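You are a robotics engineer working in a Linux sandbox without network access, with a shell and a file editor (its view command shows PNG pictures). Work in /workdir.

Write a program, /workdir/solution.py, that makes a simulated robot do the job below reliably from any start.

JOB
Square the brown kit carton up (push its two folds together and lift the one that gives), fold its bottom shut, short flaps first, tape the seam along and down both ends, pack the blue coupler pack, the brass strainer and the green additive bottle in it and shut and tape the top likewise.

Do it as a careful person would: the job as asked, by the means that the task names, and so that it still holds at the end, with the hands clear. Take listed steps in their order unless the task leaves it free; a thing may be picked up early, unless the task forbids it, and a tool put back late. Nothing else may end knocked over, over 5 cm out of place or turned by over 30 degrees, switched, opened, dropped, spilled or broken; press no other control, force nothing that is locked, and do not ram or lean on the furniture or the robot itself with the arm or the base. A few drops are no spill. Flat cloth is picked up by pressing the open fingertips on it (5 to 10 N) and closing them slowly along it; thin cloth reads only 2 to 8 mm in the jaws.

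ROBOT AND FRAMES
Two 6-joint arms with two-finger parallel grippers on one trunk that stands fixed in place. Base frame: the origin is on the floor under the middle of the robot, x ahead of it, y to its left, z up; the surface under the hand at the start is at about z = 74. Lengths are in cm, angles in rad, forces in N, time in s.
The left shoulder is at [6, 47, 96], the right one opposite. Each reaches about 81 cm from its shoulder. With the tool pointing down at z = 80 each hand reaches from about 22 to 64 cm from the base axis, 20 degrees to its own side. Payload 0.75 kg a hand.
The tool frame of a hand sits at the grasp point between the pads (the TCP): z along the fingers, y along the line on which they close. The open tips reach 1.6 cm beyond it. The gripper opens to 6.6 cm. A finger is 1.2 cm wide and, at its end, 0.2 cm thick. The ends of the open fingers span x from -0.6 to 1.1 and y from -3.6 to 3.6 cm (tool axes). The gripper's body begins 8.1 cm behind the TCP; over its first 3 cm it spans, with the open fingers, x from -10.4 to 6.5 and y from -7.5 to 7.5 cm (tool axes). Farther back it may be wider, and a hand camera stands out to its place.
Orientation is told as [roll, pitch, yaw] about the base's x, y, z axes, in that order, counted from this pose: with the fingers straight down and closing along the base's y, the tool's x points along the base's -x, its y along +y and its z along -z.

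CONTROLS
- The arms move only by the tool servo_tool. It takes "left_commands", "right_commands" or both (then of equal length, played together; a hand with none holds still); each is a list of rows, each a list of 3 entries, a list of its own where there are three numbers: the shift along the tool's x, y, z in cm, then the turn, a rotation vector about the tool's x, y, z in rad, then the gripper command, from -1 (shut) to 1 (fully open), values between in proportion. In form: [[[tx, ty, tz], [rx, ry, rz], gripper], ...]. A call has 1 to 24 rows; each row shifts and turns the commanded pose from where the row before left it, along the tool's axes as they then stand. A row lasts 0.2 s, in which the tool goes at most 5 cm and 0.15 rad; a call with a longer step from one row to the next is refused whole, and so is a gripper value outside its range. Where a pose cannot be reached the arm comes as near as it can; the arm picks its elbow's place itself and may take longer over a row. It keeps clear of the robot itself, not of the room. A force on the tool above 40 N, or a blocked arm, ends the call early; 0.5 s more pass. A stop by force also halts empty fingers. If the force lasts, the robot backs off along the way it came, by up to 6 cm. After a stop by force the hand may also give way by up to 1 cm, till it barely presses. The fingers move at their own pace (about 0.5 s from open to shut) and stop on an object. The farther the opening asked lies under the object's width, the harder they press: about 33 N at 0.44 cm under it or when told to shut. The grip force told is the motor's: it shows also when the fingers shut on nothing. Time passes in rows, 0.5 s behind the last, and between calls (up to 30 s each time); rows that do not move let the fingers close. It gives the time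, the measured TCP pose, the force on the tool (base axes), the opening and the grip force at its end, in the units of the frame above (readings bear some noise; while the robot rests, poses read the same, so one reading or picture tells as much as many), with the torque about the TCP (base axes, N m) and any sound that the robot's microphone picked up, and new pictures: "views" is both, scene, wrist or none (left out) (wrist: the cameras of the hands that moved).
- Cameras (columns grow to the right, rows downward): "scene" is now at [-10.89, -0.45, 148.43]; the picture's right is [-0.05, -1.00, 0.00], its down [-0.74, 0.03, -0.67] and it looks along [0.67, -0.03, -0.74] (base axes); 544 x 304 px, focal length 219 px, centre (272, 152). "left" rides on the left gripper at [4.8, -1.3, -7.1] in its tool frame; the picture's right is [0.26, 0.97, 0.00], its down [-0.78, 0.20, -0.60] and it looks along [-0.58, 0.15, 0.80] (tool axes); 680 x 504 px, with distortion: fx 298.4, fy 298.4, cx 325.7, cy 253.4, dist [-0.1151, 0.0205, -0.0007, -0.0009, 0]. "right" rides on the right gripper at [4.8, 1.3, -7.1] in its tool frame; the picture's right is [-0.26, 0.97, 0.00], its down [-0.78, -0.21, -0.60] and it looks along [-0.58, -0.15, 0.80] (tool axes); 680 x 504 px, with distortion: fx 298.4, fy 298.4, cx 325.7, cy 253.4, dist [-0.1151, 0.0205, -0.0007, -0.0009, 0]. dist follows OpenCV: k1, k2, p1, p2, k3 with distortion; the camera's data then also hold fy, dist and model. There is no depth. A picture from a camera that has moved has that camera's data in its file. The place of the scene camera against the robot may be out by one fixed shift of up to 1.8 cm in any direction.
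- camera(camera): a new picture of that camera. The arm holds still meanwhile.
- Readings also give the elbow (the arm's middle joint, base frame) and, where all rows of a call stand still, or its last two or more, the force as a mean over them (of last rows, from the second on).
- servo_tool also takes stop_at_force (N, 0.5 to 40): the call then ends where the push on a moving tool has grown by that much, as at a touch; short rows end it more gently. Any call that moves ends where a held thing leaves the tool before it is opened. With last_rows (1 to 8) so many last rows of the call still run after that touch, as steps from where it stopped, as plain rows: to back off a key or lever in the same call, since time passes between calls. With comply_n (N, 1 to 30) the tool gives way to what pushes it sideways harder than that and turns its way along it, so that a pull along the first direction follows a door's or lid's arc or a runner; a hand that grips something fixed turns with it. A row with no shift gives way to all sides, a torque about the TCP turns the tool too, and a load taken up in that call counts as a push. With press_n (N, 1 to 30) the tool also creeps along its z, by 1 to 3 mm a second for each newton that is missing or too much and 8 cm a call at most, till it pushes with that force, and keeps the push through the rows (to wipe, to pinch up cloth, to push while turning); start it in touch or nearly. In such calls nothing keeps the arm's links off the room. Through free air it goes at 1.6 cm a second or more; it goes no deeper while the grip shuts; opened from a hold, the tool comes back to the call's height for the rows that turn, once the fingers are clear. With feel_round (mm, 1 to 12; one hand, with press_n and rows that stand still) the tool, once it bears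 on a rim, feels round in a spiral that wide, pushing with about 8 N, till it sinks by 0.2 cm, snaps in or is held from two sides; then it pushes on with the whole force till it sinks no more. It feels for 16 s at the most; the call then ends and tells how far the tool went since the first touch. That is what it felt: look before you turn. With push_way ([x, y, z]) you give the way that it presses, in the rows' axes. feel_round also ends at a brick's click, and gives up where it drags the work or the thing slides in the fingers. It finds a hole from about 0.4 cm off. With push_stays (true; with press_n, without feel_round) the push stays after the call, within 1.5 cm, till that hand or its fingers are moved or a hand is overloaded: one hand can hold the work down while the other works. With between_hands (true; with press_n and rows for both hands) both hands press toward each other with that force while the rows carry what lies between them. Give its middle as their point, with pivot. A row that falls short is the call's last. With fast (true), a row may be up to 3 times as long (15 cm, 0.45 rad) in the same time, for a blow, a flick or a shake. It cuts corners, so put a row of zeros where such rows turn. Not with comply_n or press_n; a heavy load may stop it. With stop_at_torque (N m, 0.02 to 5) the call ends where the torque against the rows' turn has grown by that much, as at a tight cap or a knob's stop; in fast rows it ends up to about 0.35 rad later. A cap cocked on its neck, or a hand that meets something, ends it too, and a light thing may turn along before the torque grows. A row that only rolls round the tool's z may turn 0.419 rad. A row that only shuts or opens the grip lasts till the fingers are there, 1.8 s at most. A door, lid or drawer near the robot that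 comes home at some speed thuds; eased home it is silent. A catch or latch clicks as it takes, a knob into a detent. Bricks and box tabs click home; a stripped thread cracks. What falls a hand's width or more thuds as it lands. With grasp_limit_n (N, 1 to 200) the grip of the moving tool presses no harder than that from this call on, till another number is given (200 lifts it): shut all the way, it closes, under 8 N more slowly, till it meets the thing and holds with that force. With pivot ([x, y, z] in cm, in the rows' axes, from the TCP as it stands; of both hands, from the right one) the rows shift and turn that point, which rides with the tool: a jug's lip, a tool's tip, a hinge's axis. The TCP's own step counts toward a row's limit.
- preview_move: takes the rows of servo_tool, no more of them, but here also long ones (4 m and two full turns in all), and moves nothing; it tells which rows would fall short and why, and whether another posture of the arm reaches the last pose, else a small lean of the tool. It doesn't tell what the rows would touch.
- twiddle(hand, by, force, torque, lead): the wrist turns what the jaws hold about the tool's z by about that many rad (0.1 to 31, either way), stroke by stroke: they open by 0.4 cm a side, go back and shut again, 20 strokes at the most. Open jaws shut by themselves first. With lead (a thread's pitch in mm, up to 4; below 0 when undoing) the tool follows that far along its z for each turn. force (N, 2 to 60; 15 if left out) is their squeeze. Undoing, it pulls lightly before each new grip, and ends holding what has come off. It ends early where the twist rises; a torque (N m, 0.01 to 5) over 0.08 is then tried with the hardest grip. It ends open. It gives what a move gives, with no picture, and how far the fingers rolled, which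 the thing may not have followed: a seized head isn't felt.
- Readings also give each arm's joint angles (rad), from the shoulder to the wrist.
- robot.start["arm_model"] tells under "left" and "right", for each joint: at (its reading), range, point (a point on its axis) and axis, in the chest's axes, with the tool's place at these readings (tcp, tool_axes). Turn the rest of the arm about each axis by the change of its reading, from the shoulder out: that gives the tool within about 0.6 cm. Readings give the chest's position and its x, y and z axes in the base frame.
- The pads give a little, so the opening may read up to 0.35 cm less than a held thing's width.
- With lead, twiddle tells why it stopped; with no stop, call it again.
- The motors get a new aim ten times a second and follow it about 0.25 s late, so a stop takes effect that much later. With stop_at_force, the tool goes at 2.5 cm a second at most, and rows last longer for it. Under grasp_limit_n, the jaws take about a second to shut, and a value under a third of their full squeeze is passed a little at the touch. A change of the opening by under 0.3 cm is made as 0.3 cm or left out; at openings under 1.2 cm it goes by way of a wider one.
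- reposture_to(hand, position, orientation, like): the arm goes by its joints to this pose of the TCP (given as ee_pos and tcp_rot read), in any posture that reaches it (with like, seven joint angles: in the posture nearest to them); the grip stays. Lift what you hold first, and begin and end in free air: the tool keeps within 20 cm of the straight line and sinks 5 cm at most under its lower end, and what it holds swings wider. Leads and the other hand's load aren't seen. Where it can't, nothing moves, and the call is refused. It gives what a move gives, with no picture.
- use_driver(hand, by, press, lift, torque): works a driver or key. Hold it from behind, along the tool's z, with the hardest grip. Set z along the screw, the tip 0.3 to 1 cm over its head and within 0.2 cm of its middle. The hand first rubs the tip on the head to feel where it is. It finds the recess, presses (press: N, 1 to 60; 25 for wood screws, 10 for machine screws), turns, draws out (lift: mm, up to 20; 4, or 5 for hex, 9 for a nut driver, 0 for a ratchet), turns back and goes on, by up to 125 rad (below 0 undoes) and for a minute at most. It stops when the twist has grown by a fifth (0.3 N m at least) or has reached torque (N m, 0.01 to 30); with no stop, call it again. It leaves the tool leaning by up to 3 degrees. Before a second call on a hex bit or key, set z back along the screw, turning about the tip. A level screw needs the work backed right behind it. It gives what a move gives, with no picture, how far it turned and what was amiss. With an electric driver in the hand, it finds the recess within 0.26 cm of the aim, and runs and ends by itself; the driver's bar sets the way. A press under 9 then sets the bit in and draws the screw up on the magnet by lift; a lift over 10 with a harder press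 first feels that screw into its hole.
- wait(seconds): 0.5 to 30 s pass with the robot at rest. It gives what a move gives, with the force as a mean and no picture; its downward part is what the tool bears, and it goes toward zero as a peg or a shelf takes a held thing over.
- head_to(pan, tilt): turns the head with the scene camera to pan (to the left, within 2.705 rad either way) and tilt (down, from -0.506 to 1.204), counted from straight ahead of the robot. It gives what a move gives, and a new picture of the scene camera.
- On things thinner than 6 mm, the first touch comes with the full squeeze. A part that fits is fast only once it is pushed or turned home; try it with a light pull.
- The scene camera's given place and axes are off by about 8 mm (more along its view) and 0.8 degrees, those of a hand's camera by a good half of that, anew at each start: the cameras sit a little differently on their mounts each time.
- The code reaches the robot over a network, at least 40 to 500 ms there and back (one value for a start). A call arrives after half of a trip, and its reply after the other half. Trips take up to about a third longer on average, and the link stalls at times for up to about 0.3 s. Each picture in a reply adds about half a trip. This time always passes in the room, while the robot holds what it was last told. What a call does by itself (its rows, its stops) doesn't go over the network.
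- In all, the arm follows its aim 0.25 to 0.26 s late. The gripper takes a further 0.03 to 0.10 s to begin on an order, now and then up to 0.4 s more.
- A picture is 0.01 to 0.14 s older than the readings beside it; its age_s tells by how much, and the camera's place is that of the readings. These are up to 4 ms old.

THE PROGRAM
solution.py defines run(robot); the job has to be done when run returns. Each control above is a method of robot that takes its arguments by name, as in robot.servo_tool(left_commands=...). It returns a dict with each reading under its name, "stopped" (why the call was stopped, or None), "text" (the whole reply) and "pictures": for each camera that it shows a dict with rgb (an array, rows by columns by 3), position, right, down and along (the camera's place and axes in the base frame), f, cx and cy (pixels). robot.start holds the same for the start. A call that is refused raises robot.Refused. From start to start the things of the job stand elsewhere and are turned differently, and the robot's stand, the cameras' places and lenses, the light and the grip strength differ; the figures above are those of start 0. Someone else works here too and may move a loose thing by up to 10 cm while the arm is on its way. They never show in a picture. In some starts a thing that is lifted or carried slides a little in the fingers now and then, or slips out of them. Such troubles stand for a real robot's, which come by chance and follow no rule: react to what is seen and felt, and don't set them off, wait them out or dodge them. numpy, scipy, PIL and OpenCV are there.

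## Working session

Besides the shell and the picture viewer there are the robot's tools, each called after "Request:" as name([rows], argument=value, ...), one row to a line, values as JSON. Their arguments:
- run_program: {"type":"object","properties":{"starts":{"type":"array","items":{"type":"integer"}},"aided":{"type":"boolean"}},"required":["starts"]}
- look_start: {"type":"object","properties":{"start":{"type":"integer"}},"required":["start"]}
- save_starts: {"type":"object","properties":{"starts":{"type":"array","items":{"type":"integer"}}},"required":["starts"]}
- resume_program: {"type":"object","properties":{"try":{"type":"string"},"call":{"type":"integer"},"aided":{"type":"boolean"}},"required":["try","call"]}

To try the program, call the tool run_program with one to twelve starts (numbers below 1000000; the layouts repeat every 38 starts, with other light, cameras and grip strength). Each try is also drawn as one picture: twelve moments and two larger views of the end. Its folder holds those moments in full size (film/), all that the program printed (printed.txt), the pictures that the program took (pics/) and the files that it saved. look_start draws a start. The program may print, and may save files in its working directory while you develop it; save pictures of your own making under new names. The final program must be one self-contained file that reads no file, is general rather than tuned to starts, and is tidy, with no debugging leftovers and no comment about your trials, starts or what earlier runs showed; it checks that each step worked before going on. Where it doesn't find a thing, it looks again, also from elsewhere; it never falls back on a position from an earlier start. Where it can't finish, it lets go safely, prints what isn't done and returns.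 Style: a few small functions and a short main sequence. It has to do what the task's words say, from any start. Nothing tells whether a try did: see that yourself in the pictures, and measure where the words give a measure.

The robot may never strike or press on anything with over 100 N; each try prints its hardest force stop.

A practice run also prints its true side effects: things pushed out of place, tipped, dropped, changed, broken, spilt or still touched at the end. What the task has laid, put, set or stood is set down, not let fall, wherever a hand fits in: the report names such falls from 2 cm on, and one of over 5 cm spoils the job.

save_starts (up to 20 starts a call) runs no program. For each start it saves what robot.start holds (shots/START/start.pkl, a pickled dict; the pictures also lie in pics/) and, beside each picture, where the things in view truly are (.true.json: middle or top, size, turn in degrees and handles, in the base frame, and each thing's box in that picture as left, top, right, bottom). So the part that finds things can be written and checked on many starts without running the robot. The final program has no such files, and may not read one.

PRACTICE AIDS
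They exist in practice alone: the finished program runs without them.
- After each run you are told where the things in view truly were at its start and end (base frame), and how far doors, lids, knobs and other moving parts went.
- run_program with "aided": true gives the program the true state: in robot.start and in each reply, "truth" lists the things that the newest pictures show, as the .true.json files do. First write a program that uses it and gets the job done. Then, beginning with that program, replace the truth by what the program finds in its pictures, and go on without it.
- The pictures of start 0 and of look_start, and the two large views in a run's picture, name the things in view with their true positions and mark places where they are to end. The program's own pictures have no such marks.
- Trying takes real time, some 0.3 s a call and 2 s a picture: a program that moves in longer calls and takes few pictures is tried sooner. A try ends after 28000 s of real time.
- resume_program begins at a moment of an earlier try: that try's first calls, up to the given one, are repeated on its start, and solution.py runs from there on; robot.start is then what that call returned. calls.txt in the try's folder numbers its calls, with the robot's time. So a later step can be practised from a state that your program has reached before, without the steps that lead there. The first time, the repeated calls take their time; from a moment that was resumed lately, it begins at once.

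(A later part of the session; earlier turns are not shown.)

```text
truly, parts that move: brown kit carton back wall turns from 90 (shut) to 0 (open) degrees: 178 at the start, 45 to 178 on the way, 92.6 at the end; brown kit carton back bottom flap turns from 90 (shut) to 0 (open) degrees: 0 at the start, 0 to 90.4 on the way, 90 at the end; brown kit carton back top flap turns from 90 (shut) to 0 (open) degrees: 0 at the start, -97.5 to 90.4 on the way, 90.4 at the end; brown kit carton front bottom flap turns from 90 (shut) to 0 (open) degrees: 0 at the start, 0 to 90.5 on the way, 90 at the end; brown kit carton left wall turns from 90 (shut) to 0 (open) degrees: 2 at the start, 2 to 135 on the way, 87.4 at the end; brown kit carton left bottom flap turns from 90 (shut) to 0 (open) degrees: 0 at the start, 0 to 161.9 on the way, 89.7 at the end; brown kit carton front top flap turns from 90 (shut) to 0 (open) degrees: 0 at the start, -100.5 to 90.5 on the way, 90.4 at the end; brown kit carton left top flap turns from 90 (shut) to 0 (open) degrees: 0 at the start, 0 to 163 on the way, 96.2 at the end
Trouble: the brass strainer has been moved.
Trouble: the brass strainer slipped out of the hand.
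The carton is packed and taped.

start 296: the program ran to its end; ended at 800 s after 387 calls; force stops 0; side effects: none; picture: runs/099_start296/film.png
truly, at the start (base frame, cm): brown kit carton middle [41.1, -4.3, 74.2], turned -90.0 degrees; blue coupler pack middle [62.0, 28.2, 75.7], turned 45.0 degrees; brown kit carton inside top [36.2, -4.2, 81.8], turned -90.0 degrees; brass strainer middle [39.3, 30.5, 75.2], turned 1.0 degrees; green additive bottle middle [45.5, 23.3, 77.9], turned -98.0 degrees; brown kit carton front bottom flap middle [31.8, -4.2, 74.2], turned to 0.0 degrees (shut 90.0, open 0.0); brown kit carton left bottom flap middle [32.2, -0.7, 74.8], turned to 0.0 degrees (shut 90.0, open 0.0); brown kit carton left wall middle [41.2, -0.8, 74.8], turned to 2.0 degrees (shut 90.0, open 0.0); brown kit carton back bottom flap middle [31.7, -19.2, 75.1], turned to 0.0 degrees (shut 90.0, open 0.0); brown kit carton back wall middle [41.1, -19.3, 75.1], turned to 178.0 degrees (shut 90.0, open 0.0); brown kit carton left top flap middle [50.1, -0.8, 74.8], turned to 0.0 degrees (shut 90.0, open 0.0); brown kit carton front top flap middle [50.5, -4.3, 74.2], turned to 0.0 degrees (shut 90.0, open 0.0); brown kit carton back top flap middle [50.4, -19.3, 75.1], turned to 0.0 degrees (shut 90.0, open 0.0); red tape gun middle [41.4, -38.8, 76.9], turned 5.0 degrees
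truly, at the end (base frame, cm): brown kit carton middle [35.1, -12.4, 79.7], turned 153.0 degrees; blue coupler pack middle [42.6, -8.3, 76.4], turned 63.0 degrees; brown kit carton inside top [38.6, -5.5, 74.8], turned 153.0 degrees; brass strainer middle [34.0, -6.8, 75.8], turned -25.0 degrees; green additive bottle middle [38.3, -2.3, 78.3], turned -114.0 degrees; red tape gun middle [42.4, -39.2, 76.9], turned 6.0 degrees; brown kit carton front top flap middle [36.9, -9.0, 85.3], turned to 90.3 degrees (shut 90.0, open 0.0); brown kit carton left top flap middle [45.0, -8.8, 84.8], turned to 91.8 degrees (shut 90.0, open 0.0); brown kit carton left wall middle [48.4, -10.5, 79.7], turned to 88.5 degrees (shut 90.0, open 0.0)
truly, parts that move: brown kit carton front bottom flap turns from 90 (shut) to 0 (open) degrees: 0 at the start, 0 to 90.4 on the way, 90 at the end; brown kit carton left bottom flap turns from 90 (shut) to 0 (open) degrees: 0 at the start, 0 to 152.4 on the way, 89.7 at the end; brown kit carton left wall turns from 90 (shut) to 0 (open) degrees: 2 at the start, 2 to 135 on the way, 88.5 at the end; brown kit carton back bottom flap turns from 90 (shut) to 0 (open) degrees: 0 at the start, 0 to 90.4 on the way, 90 at the end; brown kit carton back wall turns from 90 (shut) to 0 (open) degrees: 178 at the start, 45 to 178 on the way, 91.5 at the end; brown kit carton left top flap turns from 90 (shut) to 0 (open) degrees: 0 at the start, 0 to 153.4 on the way, 91.8 at the end; brown kit carton front top flap turns from 90 (shut) to 0 (open) degrees: 0 at the start, -99.8 to 90.4 on the way, 90.3 at the end; brown kit carton back top flap turns from 90 (shut) to 0 (open) degrees: 0 at the start, -92.4 to 90.4 on the way, 90.3 at the end
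The carton is packed and taped.

start 297: the program ran to its end; ended at 800 s after 365 calls; force stops 0; side effects: none; picture: runs/099_start297/film.png
truly, at the start (base frame, cm): brown kit carton middle [40.5, -12.2, 74.2], turned -71.0 degrees; blue coupler pack middle [53.9, 29.1, 75.7], turned -105.0 degrees; brown kit carton inside top [35.8, -13.8, 81.8], turned -71.0 degrees; brass strainer middle [37.2, 19.0, 75.2], turned 99.0 degrees; green additive bottle middle [37.0, 10.0, 77.9], turned 174.0 degrees; brown kit carton back bottom flap middle [36.5, -29.5, 75.1], turned to 0.0 degrees (shut 90.0, open 0.0); brown kit carton front bottom flap middle [31.6, -15.3, 74.2], turned to 0.0 degrees (shut 90.0, open 0.0); brown kit carton back wall middle [45.3, -26.4, 75.1], turned to 178.0 degrees (shut 90.0, open 0.0); brown kit carton left bottom flap middle [30.8, -11.8, 74.8], turned to 0.0 degrees (shut 90.0, open 0.0); brown kit carton left wall middle [39.3, -8.9, 74.8], turned to 2.0 degrees (shut 90.0, open 0.0); brown kit carton back top flap middle [54.2, -23.4, 75.1], turned to 0.0 degrees (shut 90.0, open 0.0); brown kit carton front top flap middle [49.4, -9.2, 74.2], turned to 0.0 degrees (shut 90.0, open 0.0); brown kit carton left top flap middle [47.9, -6.0, 74.8], turned to 0.0 degrees (shut 90.0, open 0.0); red tape gun middle [41.4, -48.8, 76.9], turned 5.0 degrees; leaflet middle [73.6, -6.2, 87.3], turned -71.0 degrees
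truly, at the end (base frame, cm): brown kit carton middle [34.4, -12.6, 79.7], turned 153.0 degrees; blue coupler pack middle [41.2, -8.8, 76.4], turned -114.0 degrees; brown kit carton inside top [37.9, -5.8, 74.8], turned 153.0 degrees; brass strainer middle [32.4, -7.1, 75.8], turned 163.0 degrees; green additive bottle middle [36.6, -2.3, 78.5], turned 156.0 degrees; red tape gun middle [41.8, -48.8, 76.9], turned 5.0 degrees; brown kit carton front top flap middle [36.1, -9.2, 85.3], turned to 90.3 degrees (shut 90.0, open 0.0); brown kit carton left top flap middle [44.1, -9.0, 84.8], turned to 91.9 degrees (shut 90.0, open 0.0); brown kit carton left wall middle [47.6, -10.6, 79.7], turned to 87.5 degrees (shut 90.0, open 0.0)
truly, parts that move: brown kit carton back bottom flap turns from 90 (shut) to 0 (open) degrees: 0 at the start, 0 to 90.4 on the way, 90 at the end; brown kit carton front bottom flap turns from 90 (shut) to 0 (open) degrees: 0 at the start, 0 to 90.4 on the way, 90 at the end; brown kit carton back wall turns from 90 (shut) to 0 (open) degrees: 178 at the start, 45 to 178 on the way, 92.5 at the end; brown kit carton left bottom flap turns from 90 (shut) to 0 (open) degrees: 0 at the start, 0 to 155 on the way, 89.7 at the end; brown kit carton left wall turns from 90 (shut) to 0 (open) degrees: 2 at the start, 2 to 135 on the way, 87.5 at the end; brown kit carton back top flap turns from 90 (shut) to 0 (open) degrees: 0 at the start, -96.8 to 90.4 on the way, 90.3 at the end; brown kit carton front top flap turns from 90 (shut) to 0 (open) degrees: 0 at the start, -100.2 to 90.4 on the way, 90.3 at the end; brown kit carton left top flap turns from 90 (shut) to 0 (open) degrees: 0 at the start, 0 to 156.8 on the way, 91.9 at the end
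The carton is packed and taped.

start 298: the program ran to its end; ended at 1015 s after 432 calls; force stops 0; side effects: none; picture: runs/099_start298/film.png
truly, at the start (base frame, cm): brown kit carton middle [50.9, -14.1, 74.2], turned -82.0 degrees; blue coupler pack middle [46.1, 26.0, 75.7], turned 34.0 degrees; brown kit carton inside top [46.0, -14.8, 81.8], turned -82.0 degrees; brass strainer middle [35.5, 15.4, 75.2], turned 37.0 degrees; green additive bottle middle [45.7, 10.3, 77.9], turned -160.0 degrees; brown kit carton front bottom flap middle [41.6, -15.4, 74.2], turned to 0.0 degrees (shut 90.0, open 0.0); brown kit carton left bottom flap middle [41.6, -11.8, 74.8], turned to 0.0 degrees (shut 90.0, open 0.0); brown kit carton back bottom flap middle [43.7, -30.2, 75.1], turned to 0.0 degrees (shut 90.0, open 0.0); brown kit carton left wall middle [50.5, -10.6, 74.8], turned to 2.0 degrees (shut 90.0, open 0.0); brown kit carton back wall middle [53.0, -29.0, 75.1], turned to 178.0 degrees (shut 90.0, open 0.0); brown kit carton left top flap middle [59.4, -9.4, 74.8], turned to 0.0 degrees (shut 90.0, open 0.0); brown kit carton front top flap middle [60.2, -12.8, 74.2], turned to 0.0 degrees (shut 90.0, open 0.0); brown kit carton back top flap middle [62.3, -27.7, 75.1], turned to 0.0 degrees (shut 90.0, open 0.0); red tape gun middle [46.4, -53.8, 76.9], turned 5.0 degrees
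truly, at the end (base frame, cm): brown kit carton middle [32.3, -9.8, 79.7], turned 159.0 degrees; blue coupler pack middle [38.6, -4.5, 76.4], turned 67.0 degrees; brown kit carton inside top [35.0, -2.7, 74.8], turned 159.0 degrees; brass strainer middle [32.5, -4.8, 75.7], turned -20.0 degrees; green additive bottle middle [31.8, 1.4, 78.6], turned 159.0 degrees; red tape gun middle [47.5, -54.5, 76.9], turned 5.0 degrees; brown kit carton front top flap middle [31.3, -12.5, 87.9], turned to -47.3 degrees (shut 90.0, open 0.0); brown kit carton back top flap middle [38.4, 7.4, 87.8], turned to -49.2 degrees (shut 90.0, open 0.0); brown kit carton left top flap middle [41.8, -5.4, 83.9], turned to 105.1 degrees (shut 90.0, open 0.0)
truly, parts that move: brown kit carton front bottom flap turns from 90 (shut) to 0 (open) degrees: 0 at the start, 0 to 90.4 on the way, 90 at the end; brown kit carton left bottom flap turns from 90 (shut) to 0 (open) degrees: 0 at the start, 0 to 156.3 on the way, 89.7 at the end; brown kit carton back bottom flap turns from 90 (shut) to 0 (open) degrees: 0 at the start, 0 to 90.4 on the way, 90 at the end; brown kit carton left wall turns from 90 (shut) to 0 (open) degrees: 2 at the start, 2 to 135 on the way, 88.1 at the end; brown kit carton back wall turns from 90 (shut) to 0 (open) degrees: 178 at the start, 45 to 178 on the way, 91.9 at the end; brown kit carton left top flap turns from 90 (shut) to 0 (open) degrees: 0 at the start, 0 to 172 on the way, 105.1 at the end; brown kit carton front top flap turns from 90 (shut) to 0 (open) degrees: 0 at the start, -93.1 to 3.6 on the way, -47.3 at the end; brown kit carton back top flap turns from 90 (shut) to 0 (open) degrees: 0 at the start, -96.2 to 0.9 on the way, -49.2 at the end
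Trouble: the short flaps do not fold in.
Trouble: the short flaps do not fold in.
Trouble: the short flaps do not fold in.
Trouble: the short flaps do not fold in.
Trouble: the short flaps do not fold in.
Trouble: the short flaps do not fold in.
Not done: shutting and taping its top.

start 299: the program ran to its end; ended at 905 s after 370 calls; force stops 0; side effects: none; picture: runs/099_start299/film.png
truly, at the start (base frame, cm): blue coupler pack middle [60.2, 16.9, 75.7], turned -53.0 degrees; brown kit carton inside top [41.0, -20.7, 81.8], turned -67.0 degrees; brass strainer middle [56.7, 1.2, 75.2], turned -164.0 degrees; green additive bottle middle [42.8, 13.4, 77.9], turned 176.0 degrees; brown kit carton back bottom flap middle [42.8, -36.2, 75.1], turned to 0.0 degrees (shut 90.0, open 0.0); brown kit carton back wall middle [51.4, -32.6, 75.1], turned to 178.0 degrees (shut 90.0, open 0.0); brown kit carton front bottom flap middle [37.0, -22.4, 74.2], turned to 0.0 degrees (shut 90.0, open 0.0); brown kit carton left bottom flap middle [35.9, -19.0, 74.8], turned to 0.0 degrees (shut 90.0, open 0.0); brown kit carton left wall middle [44.2, -15.5, 74.8], turned to 2.0 degrees (shut 90.0, open 0.0); brown kit carton back top flap middle [60.1, -28.9, 75.1], turned to 0.0 degrees (shut 90.0, open 0.0); brown kit carton front top flap middle [54.2, -15.1, 74.2], turned to 0.0 degrees (shut 90.0, open 0.0); brown kit carton left top flap middle [52.5, -12.0, 74.8], turned to 0.0 degrees (shut 90.0, open 0.0); red tape gun middle [51.4, -58.8, 76.9], turned 5.0 degrees
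truly, at the end (base frame, cm): brown kit carton middle [34.4, -12.7, 79.7], turned 153.0 degrees; blue coupler pack middle [41.8, -8.5, 76.4], turned -116.0 degrees; brown kit carton inside top [37.9, -5.9, 74.8], turned 153.0 degrees; brass strainer middle [33.0, -6.5, 75.8], turned 156.0 degrees; green additive bottle middle [38.2, -2.6, 78.3], turned -118.0 degrees; red tape gun middle [51.5, -59.2, 76.9], turned 5.0 degrees; brown kit carton front top flap middle [36.1, -9.3, 85.3], turned to 90.4 degrees (shut 90.0, open 0.0); brown kit carton left top flap middle [44.1, -9.2, 84.4], turned to 97.5 degrees (shut 90.0, open 0.0); brown kit carton left wall middle [47.6, -10.7, 79.7], turned to 87.5 degrees (shut 90.0, open 0.0)
truly, parts that move: brown kit carton back bottom flap turns from 90 (shut) to 0 (open) degrees: 0 at the start, 0 to 90.6 on the way, 90 at the end; brown kit carton back wall turns from 90 (shut) to 0 (open) degrees: 178 at the start, 45 to 178 on the way, 92.5 at the end; brown kit carton front bottom flap turns from 90 (shut) to 0 (open) degrees: 0 at the start, 0 to 90.6 on the way, 90 at the end; brown kit carton left bottom flap turns from 90 (shut) to 0 (open) degrees: 0 at the start, 0 to 158.8 on the way, 89.7 at the end; brown kit carton left wall turns from 90 (shut) to 0 (open) degrees: 2 at the start, 2 to 135 on the way, 87.5 at the end; brown kit carton back top flap turns from 90 (shut) to 0 (open) degrees: 0 at the start, -95 to 90.4 on the way, 90.4 at the end; brown kit carton front top flap turns from 90 (shut) to 0 (open) degrees: 0 at the start, -104.3 to 90.5 on the way, 90.4 at the end; brown kit carton left top flap turns from 90 (shut) to 0 (open) degrees: 0 at the start, 0 to 162.2 on the way, 97.5 at the end
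The carton is packed and taped.

start 300: the program ran to its end; ended at 1027 s after 414 calls; force stops 0; side effects: none; picture: runs/099_start300/film.png
truly, at the start (base frame, cm): brown kit carton middle [39.7, -7.9, 74.2], turned -98.0 degrees; blue coupler pack middle [40.7, 27.3, 75.7], turned -9.0 degrees; brown kit carton inside top [34.8, -7.2, 81.8], turned -98.0 degrees; brass strainer middle [45.6, 15.6, 75.2], turned 167.0 degrees; green additive bottle middle [58.7, 16.6, 77.9], turned -157.0 degrees; brown kit carton front bottom flap middle [30.4, -6.6, 74.2], turned to 0.0 degrees (shut 90.0, open 0.0); brown kit carton left bottom flap middle [31.3, -3.2, 74.8], turned to 0.0 degrees (shut 90.0, open 0.0); brown kit carton back bottom flap middle [28.4, -21.4, 75.1], turned to 0.0 degrees (shut 90.0, open 0.0); brown kit carton left wall middle [40.2, -4.4, 74.8], turned to 2.0 degrees (shut 90.0, open 0.0); brown kit carton back wall middle [37.7, -22.7, 75.1], turned to 178.0 degrees (shut 90.0, open 0.0); brown kit carton left top flap middle [49.1, -5.6, 74.8], turned to 0.0 degrees (shut 90.0, open 0.0); brown kit carton front top flap middle [49.0, -9.2, 74.2], turned to 0.0 degrees (shut 90.0, open 0.0); brown kit carton back top flap middle [46.9, -24.0, 75.1], turned to 0.0 degrees (shut 90.0, open 0.0)
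truly, at the end (base frame, cm): brown kit carton middle [34.5, -11.9, 79.7], turned 153.0 degrees; blue coupler pack middle [41.0, -8.0, 76.4], turned -117.0 degrees; brown kit carton inside top [38.0, -5.0, 74.8], turned 153.0 degrees; brass strainer middle [32.6, -5.5, 75.8], turned -26.0 degrees; green additive bottle middle [37.6, -1.5, 78.3], turned -117.0 degrees; red tape gun middle [42.3, -49.4, 76.9], turned 5.0 degrees; brown kit carton front top flap middle [36.2, -8.5, 85.3], turned to 90.2 degrees (shut 90.0, open 0.0); brown kit carton left top flap middle [44.3, -8.4, 84.9], turned to 90.5 degrees (shut 90.0, open 0.0); brown kit carton left wall middle [47.7, -10.0, 79.7], turned to 87.7 degrees (shut 90.0, open 0.0)
truly, parts that move: brown kit carton front bottom flap turns from 90 (shut) to 0 (open) degrees: 0 at the start, 0 to 90.4 on the way, 90 at the end; brown kit carton left bottom flap turns from 90 (shut) to 0 (open) degrees: 0 at the start, 0 to 163.1 on the way, 89.7 at the end; brown kit carton back bottom flap turns from 90 (shut) to 0 (open) degrees: 0 at the start, 0 to 90.4 on the way, 90 at the end; brown kit carton left wall turns from 90 (shut) to 0 (open) degrees: 2 at the start, 2 to 135 on the way, 87.7 at the end; brown kit carton back wall turns from 90 (shut) to 0 (open) degrees: 178 at the start, 45 to 178 on the way, 92.3 at the end; brown kit carton left top flap turns from 90 (shut) to 0 (open) degrees: 0 at the start, 0 to 154.6 on the way, 90.5 at the end; brown kit carton front top flap turns from 90 (shut) to 0 (open) degrees: 0 at the start, -99 to 90.3 on the way, 90.2 at the end; brown kit carton back top flap turns from 90 (shut) to 0 (open) degrees: 0 at the start, -97.1 to 90.4 on the way, 90.4 at the end
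Trouble: the brass strainer slipped out of the hand.
The carton is packed and taped.

start 301: the program ran to its end; ended at 448 s after 259 calls; force stops 0; side effects: none; picture: runs/099_start301/film.png
truly, at the start (base frame, cm): blue coupler pack middle [32.9, 17.3, 75.7], turned -6.0 degrees; brown kit carton inside top [39.8, -8.1, 81.8], turned -115.0 degrees; brass strainer middle [58.5, 21.3, 75.2], turned -94.0 degrees; green additive bottle middle [57.1, 13.8, 77.9], turned -160.0 degrees; brown kit carton back bottom flap middle [29.4, -19.8, 75.1], turned to 0.0 degrees (shut 90.0, open 0.0); brown kit carton front bottom flap middle [35.8, -6.3, 74.2], turned to 0.0 degrees (shut 90.0, open 0.0); brown kit carton left bottom flap middle [37.7, -3.3, 74.8], turned to 0.0 degrees (shut 90.0, open 0.0); brown kit carton back wall middle [37.9, -23.8, 75.1], turned to 178.0 degrees (shut 90.0, open 0.0); brown kit carton left wall middle [45.8, -7.1, 74.8], turned to 2.0 degrees (shut 90.0, open 0.0); brown kit carton back top flap middle [46.4, -27.8, 75.1], turned to 0.0 degrees (shut 90.0, open 0.0); brown kit carton front top flap middle [52.8, -14.2, 74.2], turned to 0.0 degrees (shut 90.0, open 0.0); brown kit carton left top flap middle [53.9, -10.9, 74.8], turned to 0.0 degrees (shut 90.0, open 0.0)
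truly, at the end (base frame, cm): brown kit carton middle [34.5, -11.5, 87.1], turned -27.0 degrees; blue coupler pack middle [35.1, 36.0, 75.7], turned -91.0 degrees; brass strainer middle [57.5, 35.9, 75.2], turned 1.0 degrees; green additive bottle middle [46.1, 36.1, 77.9], turned 179.0 degrees; brown kit carton front bottom flap middle [35.9, -8.8, 95.0], turned to 53.2 degrees (shut 90.0, open 0.0); brown kit carton right bottom flap middle [44.9, -8.0, 92.4], turned to 89.5 degrees (shut 90.0, open 0.0); brown kit carton right wall middle [48.3, -9.9, 87.1], turned to 87.4 degrees (shut 90.0, open 0.0); brown kit carton front top flap middle [34.5, -11.4, 77.8], turned to 0.9 degrees (shut 90.0, open 0.0); brown kit carton back bottom flap middle [40.7, -0.8, 95.0], turned to 53.2 degrees (shut 90.0, open 0.0); brown kit carton right top flap middle [48.2, -9.9, 78.2], turned to 0.0 degrees (shut 90.0, open 0.0); brown kit carton left bottom flap middle [31.7, -1.6, 92.2], turned to 91.5 degrees (shut 90.0, open 0.0)
truly, parts that move: brown kit carton back bottom flap turns from 90 (shut) to 0 (open) degrees: 0 at the start, 0 to 90.3 on the way, 53.2 at the end; brown kit carton front bottom flap turns from 90 (shut) to 0 (open) degrees: 0 at the start, 0 to 90.4 on the way, 53.2 at the end; brown kit carton left bottom flap turns from 90 (shut) to 0 (open) degrees: 0 at the start, 0 to 154.7 on the way, 91.5 at the end; brown kit carton back wall turns from 90 (shut) to 0 (open) degrees: 178 at the start, 45 to 178 on the way, 92.6 at the end; brown kit carton left wall turns from 90 (shut) to 0 (open) degrees: 2 at the start, 2 to 135 on the way, 87.4 at the end; brown kit carton back top flap turns from 90 (shut) to 0 (open) degrees: 0 at the start, -0.8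 to 1.8 on the way, 0.6 at the end; brown kit carton front top flap turns from 90 (shut) to 0 (open) degrees: 0 at the start, -0.3 to 2.3 on the way, 0.9 at the end; brown kit carton left top flap turns from 90 (shut) to 0 (open) degrees: 0 at the start, 0 to 0 on the way, -0 at the end
Trouble: an arm was stopped on its way.
Trouble: the tape gun is not to be seen.
Trouble: the tape gun is not to be seen.
Trouble: the tape gun is not to be seen.
Trouble: the tape gun is not to be seen.
Trouble: the tape gun is not to be seen.
Not done: shutting and taping its bottom, turning it over, spreading its top flaps, packing the three things, shutting and taping its top.

start 302: the program ran to its end; ended at 750 s after 363 calls; force stops 0; side effects: none; picture: runs/099_start302/film.png
truly, at the start (base frame, cm): brown kit carton middle [38.3, -9.5, 74.2], turned -111.0 degrees; blue coupler pack middle [54.0, 14.1, 75.7], turned 20.0 degrees; brown kit carton inside top [33.7, -7.7, 81.8], turned -111.0 degrees; brass strainer middle [30.7, 13.6, 75.2], turned 119.0 degrees; green additive bottle middle [43.2, 14.4, 77.9], turned 38.0 degrees; brown kit carton back wall middle [33.0, -23.5, 75.1], turned to 178.0 degrees (shut 90.0, open 0.0); brown kit carton back top flap middle [41.7, -26.8, 75.1], turned to 0.0 degrees (shut 90.0, open 0.0); brown kit carton left wall middle [39.6, -6.2, 74.8], turned to 2.0 degrees (shut 90.0, open 0.0); brown kit carton front top flap middle [47.1, -12.8, 74.2], turned to 0.0 degrees (shut 90.0, open 0.0); brown kit carton back bottom flap middle [24.2, -20.1, 75.1], turned to 0.0 degrees (shut 90.0, open 0.0); brown kit carton left top flap middle [48.0, -9.4, 74.8], turned to 0.0 degrees (shut 90.0, open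 0.0); brown kit carton front bottom flap middle [29.6, -6.1, 74.2], turned to 0.0 degrees (shut 90.0, open 0.0); brown kit carton left bottom flap middle [31.2, -3.0, 74.8], turned to 0.0 degrees (shut 90.0, open 0.0); leaflet middle [70.3, -20.8, 87.3], turned -86.0 degrees; red tape gun middle [41.4, -48.8, 76.9], turned 5.0 degrees
truly, at the end (base frame, cm): brown kit carton middle [34.4, -12.9, 79.7], turned 153.0 degrees; blue coupler pack middle [41.1, -9.1, 76.4], turned 63.0 degrees; brown kit carton inside top [37.9, -6.1, 74.8], turned 153.0 degrees; brass strainer middle [33.1, -7.3, 75.8], turned 156.0 degrees; green additive bottle middle [37.7, -2.8, 78.3], turned 66.0 degrees; red tape gun middle [41.6, -49.2, 76.9], turned 5.0 degrees; brown kit carton front top flap middle [36.1, -9.5, 85.3], turned to 90.3 degrees (shut 90.0, open 0.0); brown kit carton left top flap middle [44.1, -9.4, 84.7], turned to 93.7 degrees (shut 90.0, open 0.0); brown kit carton left wall middle [47.6, -11.0, 79.7], turned to 87.4 degrees (shut 90.0, open 0.0)
truly, parts that move: brown kit carton back wall turns from 90 (shut) to 0 (open) degrees: 178 at the start, 45 to 178 on the way, 92.6 at the end; brown kit carton back top flap turns from 90 (shut) to 0 (open) degrees: 0 at the start, -96.1 to 90.4 on the way, 90.3 at the end; brown kit carton left wall turns from 90 (shut) to 0 (open) degrees: 2 at the start, 2 to 135 on the way, 87.4 at the end; brown kit carton front top flap turns from 90 (shut) to 0 (open) degrees: 0 at the start, -100.7 to 90.4 on the way, 90.3 at the end; brown kit carton back bottom flap turns from 90 (shut) to 0 (open) degrees: 0 at the start, 0 to 90.3 on the way, 90 at the end; brown kit carton left top flap turns from 90 (shut)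 to 0 (open) degrees: 0 at the start, 0 to 159.4 on the way, 93.7 at the end; brown kit carton front bottom flap turns from 90 (shut) to 0 (open) degrees: 0 at the start, 0 to 90.3 on the way, 90 at the end; brown kit carton left bottom flap turns from 90 (shut) to 0 (open) degrees: 0 at the start, 0 to 154.3 on the way, 89.7 at the end
The carton is packed and taped.

start 303: the program ran to its end; ended at 772 s after 383 calls; force stops 0; side effects: none; picture: runs/099_start303/film.png
truly, at the start (base frame, cm): brown kit carton middle [46.4, -11.2, 74.2], turned -95.0 degrees; blue coupler pack middle [54.5, 14.0, 75.7], turned 87.0 degrees; brown kit carton inside top [41.4, -10.8, 81.8], turned -95.0 degrees; brass strainer middle [30.8, 12.9, 75.2], turned -171.0 degrees; green additive bottle middle [42.1, 10.6, 77.9], turned 141.0 degrees; brown kit carton back bottom flap middle [35.8, -25.4, 75.1], turned to 0.0 degrees (shut 90.0, open 0.0); brown kit carton front bottom flap middle [37.0, -10.4, 74.2], turned to 0.0 degrees (shut 90.0, open 0.0); brown kit carton left bottom flap middle [37.7, -7.0, 74.8], turned to 0.0 degrees (shut 90.0, open 0.0); brown kit carton back wall middle [45.1, -26.1, 75.1], turned to 178.0 degrees (shut 90.0, open 0.0); brown kit carton left wall middle [46.6, -7.7, 74.8], turned to 2.0 degrees (shut 90.0, open 0.0); brown kit carton back top flap middle [54.5, -26.9, 75.1], turned to 0.0 degrees (shut 90.0, open 0.0); brown kit carton left top flap middle [55.6, -8.4, 74.8], turned to 0.0 degrees (shut 90.0, open 0.0); brown kit carton front top flap middle [55.7, -12.0, 74.2], turned to 0.0 degrees (shut 90.0, open 0.0)
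truly, at the end (base frame, cm): brown kit carton middle [34.5, -13.9, 79.7], turned 153.0 degrees; blue coupler pack middle [42.4, -9.7, 76.4], turned 57.0 degrees; brown kit carton inside top [38.0, -7.1, 74.8], turned 153.0 degrees; brass strainer middle [33.5, -8.4, 75.8], turned 158.0 degrees; green additive bottle middle [36.8, -4.1, 78.5], turned 153.0 degrees; red tape gun middle [42.7, -49.1, 76.9], turned 7.0 degrees; brown kit carton front top flap middle [36.3, -10.5, 85.3], turned to 90.3 degrees (shut 90.0, open 0.0); brown kit carton left top flap middle [44.4, -10.5, 84.8], turned to 91.5 degrees (shut 90.0, open 0.0); brown kit carton left wall middle [47.8, -12.1, 79.7], turned to 88.5 degrees (shut 90.0, open 0.0)
truly, parts that move: brown kit carton back bottom flap turns from 90 (shut) to 0 (open) degrees: 0 at the start, 0 to 90.4 on the way, 90 at the end; brown kit carton front bottom flap turns from 90 (shut) to 0 (open) degrees: 0 at the start, 0 to 90.3 on the way, 90 at the end; brown kit carton left bottom flap turns from 90 (shut) to 0 (open) degrees: 0 at the start, 0 to 152.9 on the way, 89.7 at the end; brown kit carton back wall turns from 90 (shut) to 0 (open) degrees: 178 at the start, 45 to 178 on the way, 91.5 at the end; brown kit carton left wall turns from 90 (shut) to 0 (open) degrees: 2 at the start, 2 to 135 on the way, 88.5 at the end; brown kit carton back top flap turns from 90 (shut) to 0 (open) degrees: 0 at the start, -93.2 to 90.4 on the way, 90.3 at the end; brown kit carton left top flap turns from 90 (shut) to 0 (open) degrees: 0 at the start, 0 to 152.7 on the way, 91.5 at the end; brown kit carton front top flap turns from 90 (shut) to 0 (open) degrees: 0 at the start, -100.5 to 90.4 on the way, 90.3 at the end
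The carton is packed and taped.
```

```bash
cd /workdir
cat dev/job.py
```

```text
# ---------------------------------------------------------------- the steps of the job

SEAM, FILL = (38.2, -5.5, -0.47), (37.5, -2, -0.37)
Spot = namedtuple('Spot', 'point yaw lean span')
PACKING = {PACK: Spot((5.2, -1.3, 1.6), QUARTER, -0.33, (3.8, 6)),
           STRAINER: Spot((-3.5, -3.2, 1.3), 0, 0.2, (-6, 6)),
           BOTTLE: Spot((-1.2, 3.0, 0.6), QUARTER, 0, (-1.9, 1.9))}
BOTTLE_LYING = Spot((-3.2, 3.0, 1.2), 0, 0.2, (-6, 6))
HINGE = {upended: 18.35, upright: 10.9}


def see(rig, *forms, bend=0.03):
    """Measure the carton anew, in its last form or the likeliest of those given; gives its frame on the table."""
    view = rig.look('scene')
    for span in (13, 28):
        share, measures, shape = max(((*locate(view, shape, np.r_[rig.carton[:3], angles], bend, span), shape)
                                      for shape, angles in forms or [(rig.shape, rig.carton[3:])]), key=lambda fit: fit[0])
        if share > 0.6:
            break
    if share < 0.45:
        raise Stuck('the carton is not seen as it should be')
    U = on_table(*measures[:3])
    corners = np.vstack([carry(inv(U) @ T, block(*zip(-half, half))) for T, half in zip(*shape(measures))])
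    rig.shape, rig.carton, rig.tall = shape, measures, (U, np.abs(corners).max(0))
    return U


def stays(rig):
    """See whether the carton is still where it was."""
    before = on_table(*rig.carton[:3])
    return np.abs(see(rig) - before).max() < 1.5


def astray(rig, place=SEAM):
    """Whether the carton stands too far from a place for the arms to work on it."""
    return (np.abs(rig.carton[:3] - place) > [2.8, 2.8, 0.17]).any()


def approach(rig, ways):
    """Take both hands to where their ways round the carton begin, till it is still seen in its place."""
    for _ in range(3):
        rig.travel(**{h: ways(h, on_table(*rig.carton[:3])) for h in SIDE})
        if stays(rig):
            return on_table(*rig.carton[:3])
    raise Stuck('the carton does not stay in its place')


def both(stops):
    return {h: stops(h) for h in SIDE}


def work_line(rig):
    """The y at which the flat carton leaves the right hand room beside the tape gun."""
    return max(0, rig.home[1, 3] + 48)


def make_room(rig):
    """Stand the three things in a row on the left, out of the arms' way."""
    for _ in range(7):
        rig.travel(left=REST, right=REST)
        if rig.home is None:
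            rig.home = search(rig, GUN)
        view, row = rig.look('scene'), work_line(rig) + 36
        rig.kit = {t: seen.frame if seen else search(rig, t) for t in KIT for seen in [best_sighting(rig, [view], t)]}
        waiting = [t for t in KIT if rig.kit[t][1, 3] < row - 3]
        if not waiting:
            return
        thing = max(waiting, key=lambda t: rig.kit[t][1, 3] - 0.3 * rig.kit[t][0, 3])
        taken = [T[0, 3] for t, T in rig.kit.items() if t not in waiting]
        spots = [(0.004 * abs(x - rig.kit[thing][0, 3]) + 0.3 * off ** 2, on_table(x, row, yaw + off + QUARTER * (thing is PACK)))
                 for x in (35, 46, 57) if all(abs(x - other) > 5.5 for other in taken)
                 for yaw in (0, np.pi) for off in (0, -0.7, 0.7)]
        transfer(rig, thing, lambda _: spots, [])
    raise Stuck('the things do not stay out of the way')


def lay_ready(rig):
    """Slide the flat carton to where both hands reach its folds; as soon as it can, the left hand helps to turn it."""
    goal = np.array([41, work_line(rig), -QUARTER])
    for _ in range(5):
        rig.travel(left=REST, right=REST)
        rig.carton = find_flat(rig.look('scene'))
        F = see(rig, (tube, [FLAT]), bend=0.01)
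        if (np.abs(goal - rig.carton[:3]) < [2, 1.5, 0.1]).all():
            return
        spots = {'left': -6, 'right': 17} if np.linalg.norm(carry(F, -6 * X) - SHOULDER['left']) < 65 else {'right': 8.5}
        drag(rig, {h: F @ tips([u, 0, 0.9], -Z, -Y) for h, u in spots.items()}, on_table(*goal) @ inv(F))
    raise Stuck('the flat carton does not slide into place')


def prod(hand, F, u, z, lean):
    """A shut hand with its tips at a fold of the lying carton, leaning in by so many degrees."""
    return F @ tool([u, 0, z], [SIDE[hand] * np.tan(np.radians(lean)), 0, -1], -X) @ frame(-TIP)


def inward(U, force):
    return both(lambda h: SIDE[h] * force * U[:3, 0])


def touch_down(rig, F, fold):
    """Lower the fingertips beside the folds till each is felt to bear on the table."""
    rig.move(speed=10, **both(lambda h: [prod(h, F, fold[h], z, 35) for z in (4, 1.2)]))
    level = dict.fromkeys(SIDE, -0.2)
    for _ in range(8):
        rig.move(speed=2, rest=2, **both(lambda h: prod(h, F, fold[h], level[h], 35)))
        free = [h for h in SIDE if rig.reply[h + '_wrist_force'][2] < 6.5]
        if not free:
            return
        level.update({h: level[h] - 0.22 for h in free})
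    raise Stuck('the fingertips do not meet the table')


def break_open(rig):
    """Push the flat carton's two folds together and lift the right one; gives the frame of the wall that lies."""
    def tip(hand):
        return carry(inv(F), rig.tip(hand))
    fold = {'left': -12.2, 'right': 27.6}
    F = approach(rig, lambda h, F: [prod(h, F, fold[h], 8, 35), prod(h, F, fold[h], 0, 35)])
    touch_down(rig, F, fold)
    low, high = tip('left')[2] + 0.1, tip('right')[2] + 0.62
    rig.move(speed=2, right=prod('right', F, fold['right'], high, 35))
    rig.trim('right', within=0.1)
    u = tip('left')[0] + 0.2
    rig.move(speed=2, right=prod('right', F, u + 36.8, high, 35))
    stop, push = prod('left', F, u, low, 35), inward(F, 24)
    rig.move(speed=0.25, left=stop, right=prod('right', F, u + 36.8, high, 35), push={**push, 'left': push['left'] - 3 * Z})
    if (tip('right') - tip('left'))[0] < 34.5:
        raise Stuck('a fingertip slid over its fold')
    rig.move(speed=1, rest=1, left=stop, right=prod('right', F, u + 36.8, high + 1.1, 35))
    return F @ frame((u + 11.3) * X)


def at_fold(hand, F, angle, radius=14.85):
    """A hand at its fold while the end walls stand at an angle in degrees; from 50 on the carton slides to the right."""
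    a, slid = np.radians(angle), np.interp(angle, [50, 110], [0, 8])
    if hand == 'right':
        lean = np.interp(angle, [10, 40, 90, 130], [36, 61, 45, 25])
        return prod(hand, F, 11 + slid + radius * np.cos(a), 0.3 + radius * np.sin(a), lean)
    z = np.interp(angle, [45, 70, 105], [0, 1.05, 3.75])
    u = np.interp(angle, [10, 50], [-10.8, -11.4]) + slid + z / np.tan(a)
    return prod(hand, F, u, 0.45 + z, np.interp(angle, [10, 60, 105], [36, 38, 63]))


def catch_folds(rig, angle):
    """Set the hands to the folds of a carton that stands partly open; gives the frame that it has slid from."""
    back = frame(-np.interp(angle, [50, 110], [0, 8]) * X)
    F = approach(rig, lambda h, F: [frame([0, 4 * SIDE[h], 7]) @ at_fold(h, F @ back, angle)]) @ back
    rig.move(speed=6, **both(lambda h: [frame(gap * SIDE[h] * Y) @ at_fold(h, F, angle) for gap in (2, 0)]))
    return F


def raise_walls(rig, F, start):
    """Swing the end walls up from an angle in degrees, and on past square so that they spring back to it."""
    for end, force in ((14, 20), (25, 12), (40, 6), (60, 3), (110, 0.5)):
        if end > start:
            angles, start = np.linspace(start, end, 6)[1:], end
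            rig.move(speed=5, push=inward(F, force), **both(lambda h: [at_fold(h, F, a) for a in angles]))
            if end < 100 and (rig.lag('right') - rig.lag('left')) @ F[:3, 0] > 1.5:
                raise Stuck('the fold does not give')
    rig.move(left=[prod('left', F, -16, 8, 63), prod('left', F, -22, 16, 45)], push=inward(F, 0))
    rig.move(speed=5, rest=3, push=inward(F, 0), right=[at_fold('right', F, a) for a in (120, 130, 140, 149)])
    rig.move(speed=7, right=[at_fold('right', F @ frame(np.interp(a, [50, 110], [8, 0]) * X), a, 15.4 if a > 60 else 20)
                             for a in range(140, 59, -10)])
    rig.move(right=prod('right', F, 31, 18, 45))
    rig.carton = place_of(F @ frame(8 * X))


def square_up(rig):
    angle = np.degrees(rig.carton[3]) if rig.shape else 0
    if angle < 12:
        lay_ready(rig)
    rig.grip.update(left=-1, right=-1)
    if angle < 73:
        raise_walls(rig, break_open(rig) if angle < 12 else catch_folds(rig, angle), max(angle, 7))
    see(rig, (tube, [FLAT]), (tube, [1.45]), bend=0.3)
    if abs(rig.carton[3] - QUARTER) > 0.3:
        raise Stuck('the carton does not stay square')


def carry_between(rig, clasp, way, force, speed):
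    """Press both hands on opposite walls, take the carton along a way of frames, and let go."""
    def push(T, force):
        return both(lambda h: force * clasp(h, T, 0)[:3, 2])
    rig.move(speed=9, **both(lambda h: [clasp(h, way[0], 3), clasp(h, way[0], 0)]))
    rig.move(speed=0.3, push=push(way[0], force), **both(lambda h: clasp(h, way[0], -0.1)))
    for T in way[1:]:
        rig.move(speed=speed, push=push(T, force), **both(lambda h: clasp(h, T, -0.1)))
    rig.move(speed=4, push=push(T, 0), **both(lambda h: clasp(h, T, 1.5)))
    rig.move(**both(lambda h: [frame(2 * Z) @ clasp(h, T, 4), frame((TABLE + 25 - T[2, 3]) * Z) @ clasp(h, T, 6)]))


def stand_up(rig):
    """Lift the squared carton by its end walls and stand it bottom up."""
    def clasp(hand, T, gap):
        return T @ tips([-SIDE[hand] * (11.36 + gap), -1.3, 0], SIDE[hand] * X, -Z)

    def way():
        start = lying(*rig.carton)
        turning = [frame(np.r_[start[:2, 3], TABLE + z], start[:3, :3] @ turn(X, -QUARTER * share))
                   for share, z in ((0, 13), (0.1, 16.5), (0.3, 17.5), (0.5, 18), (0.75, 17.5), (1, 15))]
        end = on_table(*goal) @ frame(15 * Z, turn(X, np.pi))
        return [start] + turning + [blend(turning[-1], end, 0.5), end, frame(-1.8 * Z) @ end]
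    if rig.shape is upended:
        return
    if rig.carton[3] < QUARTER - 0.3:
        square_up(rig)
    goal = (40.5, -7, -1.08)
    rig.grip.update(left=1, right=1)
    approach(rig, lambda h, _: [frame(6 * Z) @ clasp(h, way()[0], 5)] + [clasp(h, T, 0) for T in way()])
    carry_between(rig, clasp, way(), 9.5, 8)
    rig.carton = np.array(goal)
    see(rig, (upended, OPEN))


def fold_short(rig):
    """Fold both short flaps in, pinch their creases so that they stay, and slide the carton to where it is taped."""
    def straddle(hand, U, x, z, lean=0.0):
        s = -SIDE[hand]
        return eased(hand, U @ tips([s * x, 0, HINGE[rig.shape] + z], [-s * lean, 0, -1], -s * Y), 59.5)
    rig.grip.update(left=1, right=1)
    goal = on_table(*SEAM)
    U = approach(rig, lambda h, U: [straddle(h, U, 18, 9, 0.2), straddle(h, U, 11, 0), straddle(h, goal, 11, 0)])
    rig.move(speed=10, **both(lambda h: straddle(h, U, 17.5, 4.8, 0.2)))
    rig.move(speed=5, **both(lambda h: [straddle(h, U, 13, 4.6, 0.2), straddle(h, U, 10.6, 3, 0.15)]))
    for force in (4, 7, 10):
        down = both(lambda h: [straddle(h, U, 10.3, 0, 0.05), straddle(h, U, 11, -1.9)])
        rig.move(speed=5, rest=1, push=both(lambda h: -force * Z), **down)
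        rig.jaws(left=1.15, right=1.15)
        if all(rig.width(h) < 1.75 and rig.tip(h)[2] < TABLE + HINGE[rig.shape] - 1.2 for h in SIDE):
            break
        rig.jaws(left=6.6, right=6.6)
    else:
        raise Stuck('the short flaps do not fold in')
    rig.push = both(lambda h: 0 * Z)
    for share, z in ((0.1, -1.5), (0.4, -1.5), (0.7, -1.5), (1, -1.5), (1, -1.9)):
        rig.move(tries=6, speed=8, **both(lambda h: straddle(h, blend(U, goal, share), 11, z)))
    rig.jaws(left=6.6, right=6.6)
    rig.move(speed=10, **both(lambda h: [straddle(h, goal, 10.5, 2), straddle(h, goal, 11, 10)]))
    rig.carton[:3], rig.carton[3::2] = SEAM, QUARTER


def fold_long(rig):
    """Fold both long flaps shut and leave the left hand holding them down."""
    def behind(hand, U, angle, out=0.0):
        s, a = SIDE[hand], np.radians(angle)
        lean = np.radians(np.interp(angle, [-55, 0, 90], [82, 55, 45 - 9 * s]))
        radius = 5.9 if hand == 'left' else np.interp(angle, [35, 80, 90], [6.2, 5.9, 5.3])
        tip = [-3.5, s * (7.68 + out), HINGE[rig.shape] + 0.35] + turn(X, s * a) @ [0, s * 0.5, radius]
        return U @ tips(tip, [0, -s * np.sin(lean), -np.cos(lean)], -Z)
    first = min(np.degrees(rig.carton[4::2].min()), 0) - 12
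    rig.grip.update(left=1, right=1)
    U = approach(rig, lambda h, U: [frame(4 * Z) @ behind(h, U, first, 4), behind(h, U, 90)])
    if astray(rig):
        raise Stuck('the carton is not where it can be taped')
    rig.move(speed=9, **both(lambda h: [behind(h, U, first, 3)] + [behind(h, U, a) for a in np.linspace(first, -3, 4)]))
    for angles in ((10, 20, 35), (50, 70, 80, 90)):
        push = both(lambda h: -4 * SIDE[h] * U[:3, :3] @ turn(X, SIDE[h] * np.radians(angles[-1]))[:, 1])
        rig.move(speed=4, push=push, **both(lambda h: [behind(h, U, a) for a in angles]))
        if min(rig.lag(h) @ unit(push[h]) for h in SIDE) < -1.2:
            raise Stuck('the long flaps do not fold in')
    pivot = carry(U, [-0.2, 1.78, HINGE[rig.shape] + 0.5])
    swing = [frame(pivot, turn(Z, yaw) @ turn(U[:3, 1], rock)) @ frame(-pivot) @ behind('left', U, 90)
             for yaw, rock in ((0, 0.15), (0.55, 0.15), (0.55, 0))]
    rig.move(speed=4, rest=1, left=swing)
    rig.move(left=swing[-1], push={'left': -13 * Z})
    rig.move(right=[frame(2 * Z) @ behind('right', U, 90), frame(8 * Z) @ behind('right', U, 90, 12)], push={'right': 0 * Z})
    see(rig, (rig.shape, SHUT))
    if astray(rig) or rig.lag('left')[2] < -0.8:
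        raise Stuck('the long flaps slipped from under the hands')


def carry_by_sides(rig, way):
    """Take the standing carton by its long walls along a way that is reckoned from its frame."""
    def clasp(hand, T, gap):
        return T @ tips([0, SIDE[hand] * (7.86 + gap), -1.6], -SIDE[hand] * Y, Z + SIDE[hand] * X)
    rig.grip.update(left=1, right=1)
    U = approach(rig, lambda h, U: [frame(6 * Z) @ clasp(h, way(U)[0], 5)] + [clasp(h, T, 0) for T in way(U)])
    carry_between(rig, clasp, way(U), 10, 6)


def bring_back(rig):
    """Lift the carton back to where it is taped."""
    middle = frame(13.15 * Z) if rig.shape is upended else frame(5.8 * Z, turn(Y, np.pi))
    carry_by_sides(rig, lambda U: [blend(U, on_table(*SEAM), share) @ frame(z * Z) @ middle
                                   for share, z in ((0, 0), (0, 2), (1, 2), (1, 0))])
    rig.carton[:3] = SEAM


def turn_over(rig):
    """Lift the carton and stand it on its taped bottom."""
    def way(U):
        return [blend(U, on_table(*FILL), share) @ frame([2.5 * np.sin(np.pi * share), 0, z], turn(Y, np.pi * share))
                for share, z in zip(shares, heights)]
    shares = (0, 0, 0.1, 0.25, 0.4, 0.55, 0.7, 0.85, 1, 1)
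    heights = (13.15, 15, 17.5, 19, 19, 16, 14.5, 12.5, 8, 5.8)
    if rig.shape is not upright:
        carry_by_sides(rig, way)
        rig.carton = np.array(FILL)
        see(rig, (upright, OPEN))


def spread_flaps(rig):
    """Bend the long top flaps outward so that a hand fits into the carton."""
    def over(hand, U, y, z, lean=33):
        s = SIDE[hand]
        return U @ tips([0, s * y, HINGE[upright] + 0.4 + z], [0, -s * np.tan(np.radians(lean)), -1], [0, s, -1])

    def on_flap(hand, U, angle):
        _, y, z = turn(X, -np.radians(angle)) @ [0, -0.6, 5]
        return over(hand, U, 7.68 + y, z, max(12 + angle / 2, 33))
    U = approach(rig, lambda h, U: [over(h, U, 13, 12), over(h, U, 5.8, 9), on_flap(h, U, 100)])
    rig.move(speed=8, **both(lambda h: [over(h, U, 5.8, 9), over(h, U, 5.8, 6), over(h, U, 8.5, 5)]))
    rig.move(speed=6, rest=1, **both(lambda h: [on_flap(h, U, a) for a in (50, 65, 85, 104)]))
    rig.move(speed=9, **both(lambda h: [on_flap(h, U, 75), on_flap(h, U, 45), over(h, U, 8, 7), over(h, U, 14, 14)]))
    see(rig, (upright, SPREAD), bend=0.3)
    if rig.carton[4::2].max() > -0.6:
        raise Stuck('the top flaps do not stay spread')


def slide_back(rig):
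    """Take the open carton by its short flaps and slide it back to where it is filled."""
    def pinch(hand, U, z):
        s = -SIDE[hand]
        return eased(hand, U @ tips([s * 11.18, 0, HINGE[upright] + z], -Z, -s * Y))
    rig.grip.update(left=1, right=1)
    goal = on_table(*FILL)
    U = approach(rig, lambda h, U: [pinch(h, U, 14), pinch(h, U, 4.5), pinch(h, goal, 4.5)])
    rig.move(speed=7, rest=1, **both(lambda h: [pinch(h, U, z) for z in (9, 4.5)]))
    rig.jaws(force=13, left=0, right=0)
    rig.move(speed=6, rest=1, **both(lambda h: [pinch(h, blend(U, goal, share), 4.5) for share in (0.25, 0.5, 0.75, 1)]))
    rig.jaws(left=6.6, right=6.6)
    rig.move(speed=10, **both(lambda h: [pinch(h, goal, z) for z in (9, 14)]))
    rig.carton[:3] = FILL


def unpacked(rig, U):
    """Look over the table and into the carton; gives the things that are not in it."""
    scene = rig.look('scene')
    rig.grip['left'] = 1
    rig.travel(views='wrist', left=[gaze('left', carry(U, [1, 0.5, 33]), carry(U, 4 * X), -2.75)])
    for thing in KIT:
        seen = find_thing(rig.views()[0], thing, level=FLOOR)
        if not (seen and within(rig, seen.frame)):
            seen = not within(rig, rig.kit[thing]) and best_sighting(rig, [scene], thing)
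        if seen and seen.misfit < 0.25:
            rig.kit[thing] = seen.frame
    return [thing for thing in KIT if not within(rig, rig.kit[thing])]


def spots_in(U, thing, T):
    """Places on the carton's floor for a thing that rests as at T, each with how much worse than its own it is.
    The standing bottle is kept in the middle, where the short flaps pass it."""
    point, yaw, lean, (first, last) = BOTTLE_LYING if thing is BOTTLE and T[2, 2] < 0.8 else PACKING[thing]
    grid = point + block(0.6 * np.arange(-16, 17), 0.7 * np.arange(-11, 12), [0])
    grid = grid[(first < grid[:, 0]) & (grid[:, 0] < last) & (np.abs(grid[:, 1]) < 5)]
    return [(0.6 * off + 0.2 * away + 0.8 * (away > 1), U @ frame(p, turn(Y, lean) @ turn(Z, yaw + half + off)))
            for half in (0, np.pi) for off in (0, QUARTER) for p, away in zip(grid, np.linalg.norm(grid - point, axis=1))]


def pack(rig):
    """Set the three things into the carton; if the pack has fallen in where it is in the way, it is set aside."""
    for _ in range(7):
        rig.travel(left=REST, right=REST)
        U = see(rig, bend=0.1)
        if astray(rig, FILL):
            slide_back(rig)
            continue
        waiting = unpacked(rig, U)
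        if not waiting:
            return
        walls = [(T @ frame(-2 * Y), half + [0.5, 3.1 if half[0] < 9 else 2, 0])
                 for k, (T, half) in enumerate(zip(*upright(rig.carton))) if k % 3 != 1]
        thing = waiting[0]
        if thing is not PACK and place_of(inv(U) @ rig.kit[PACK])[0] < 2.5:
            thing = min(thing, PACK, key=lambda t: plan_for(rig, t, partial(spots_in, U, t), walls)[0])
        transfer(rig, thing, partial(spots_in, U, thing), walls)
    raise Stuck('the things do not stay in the carton')
```

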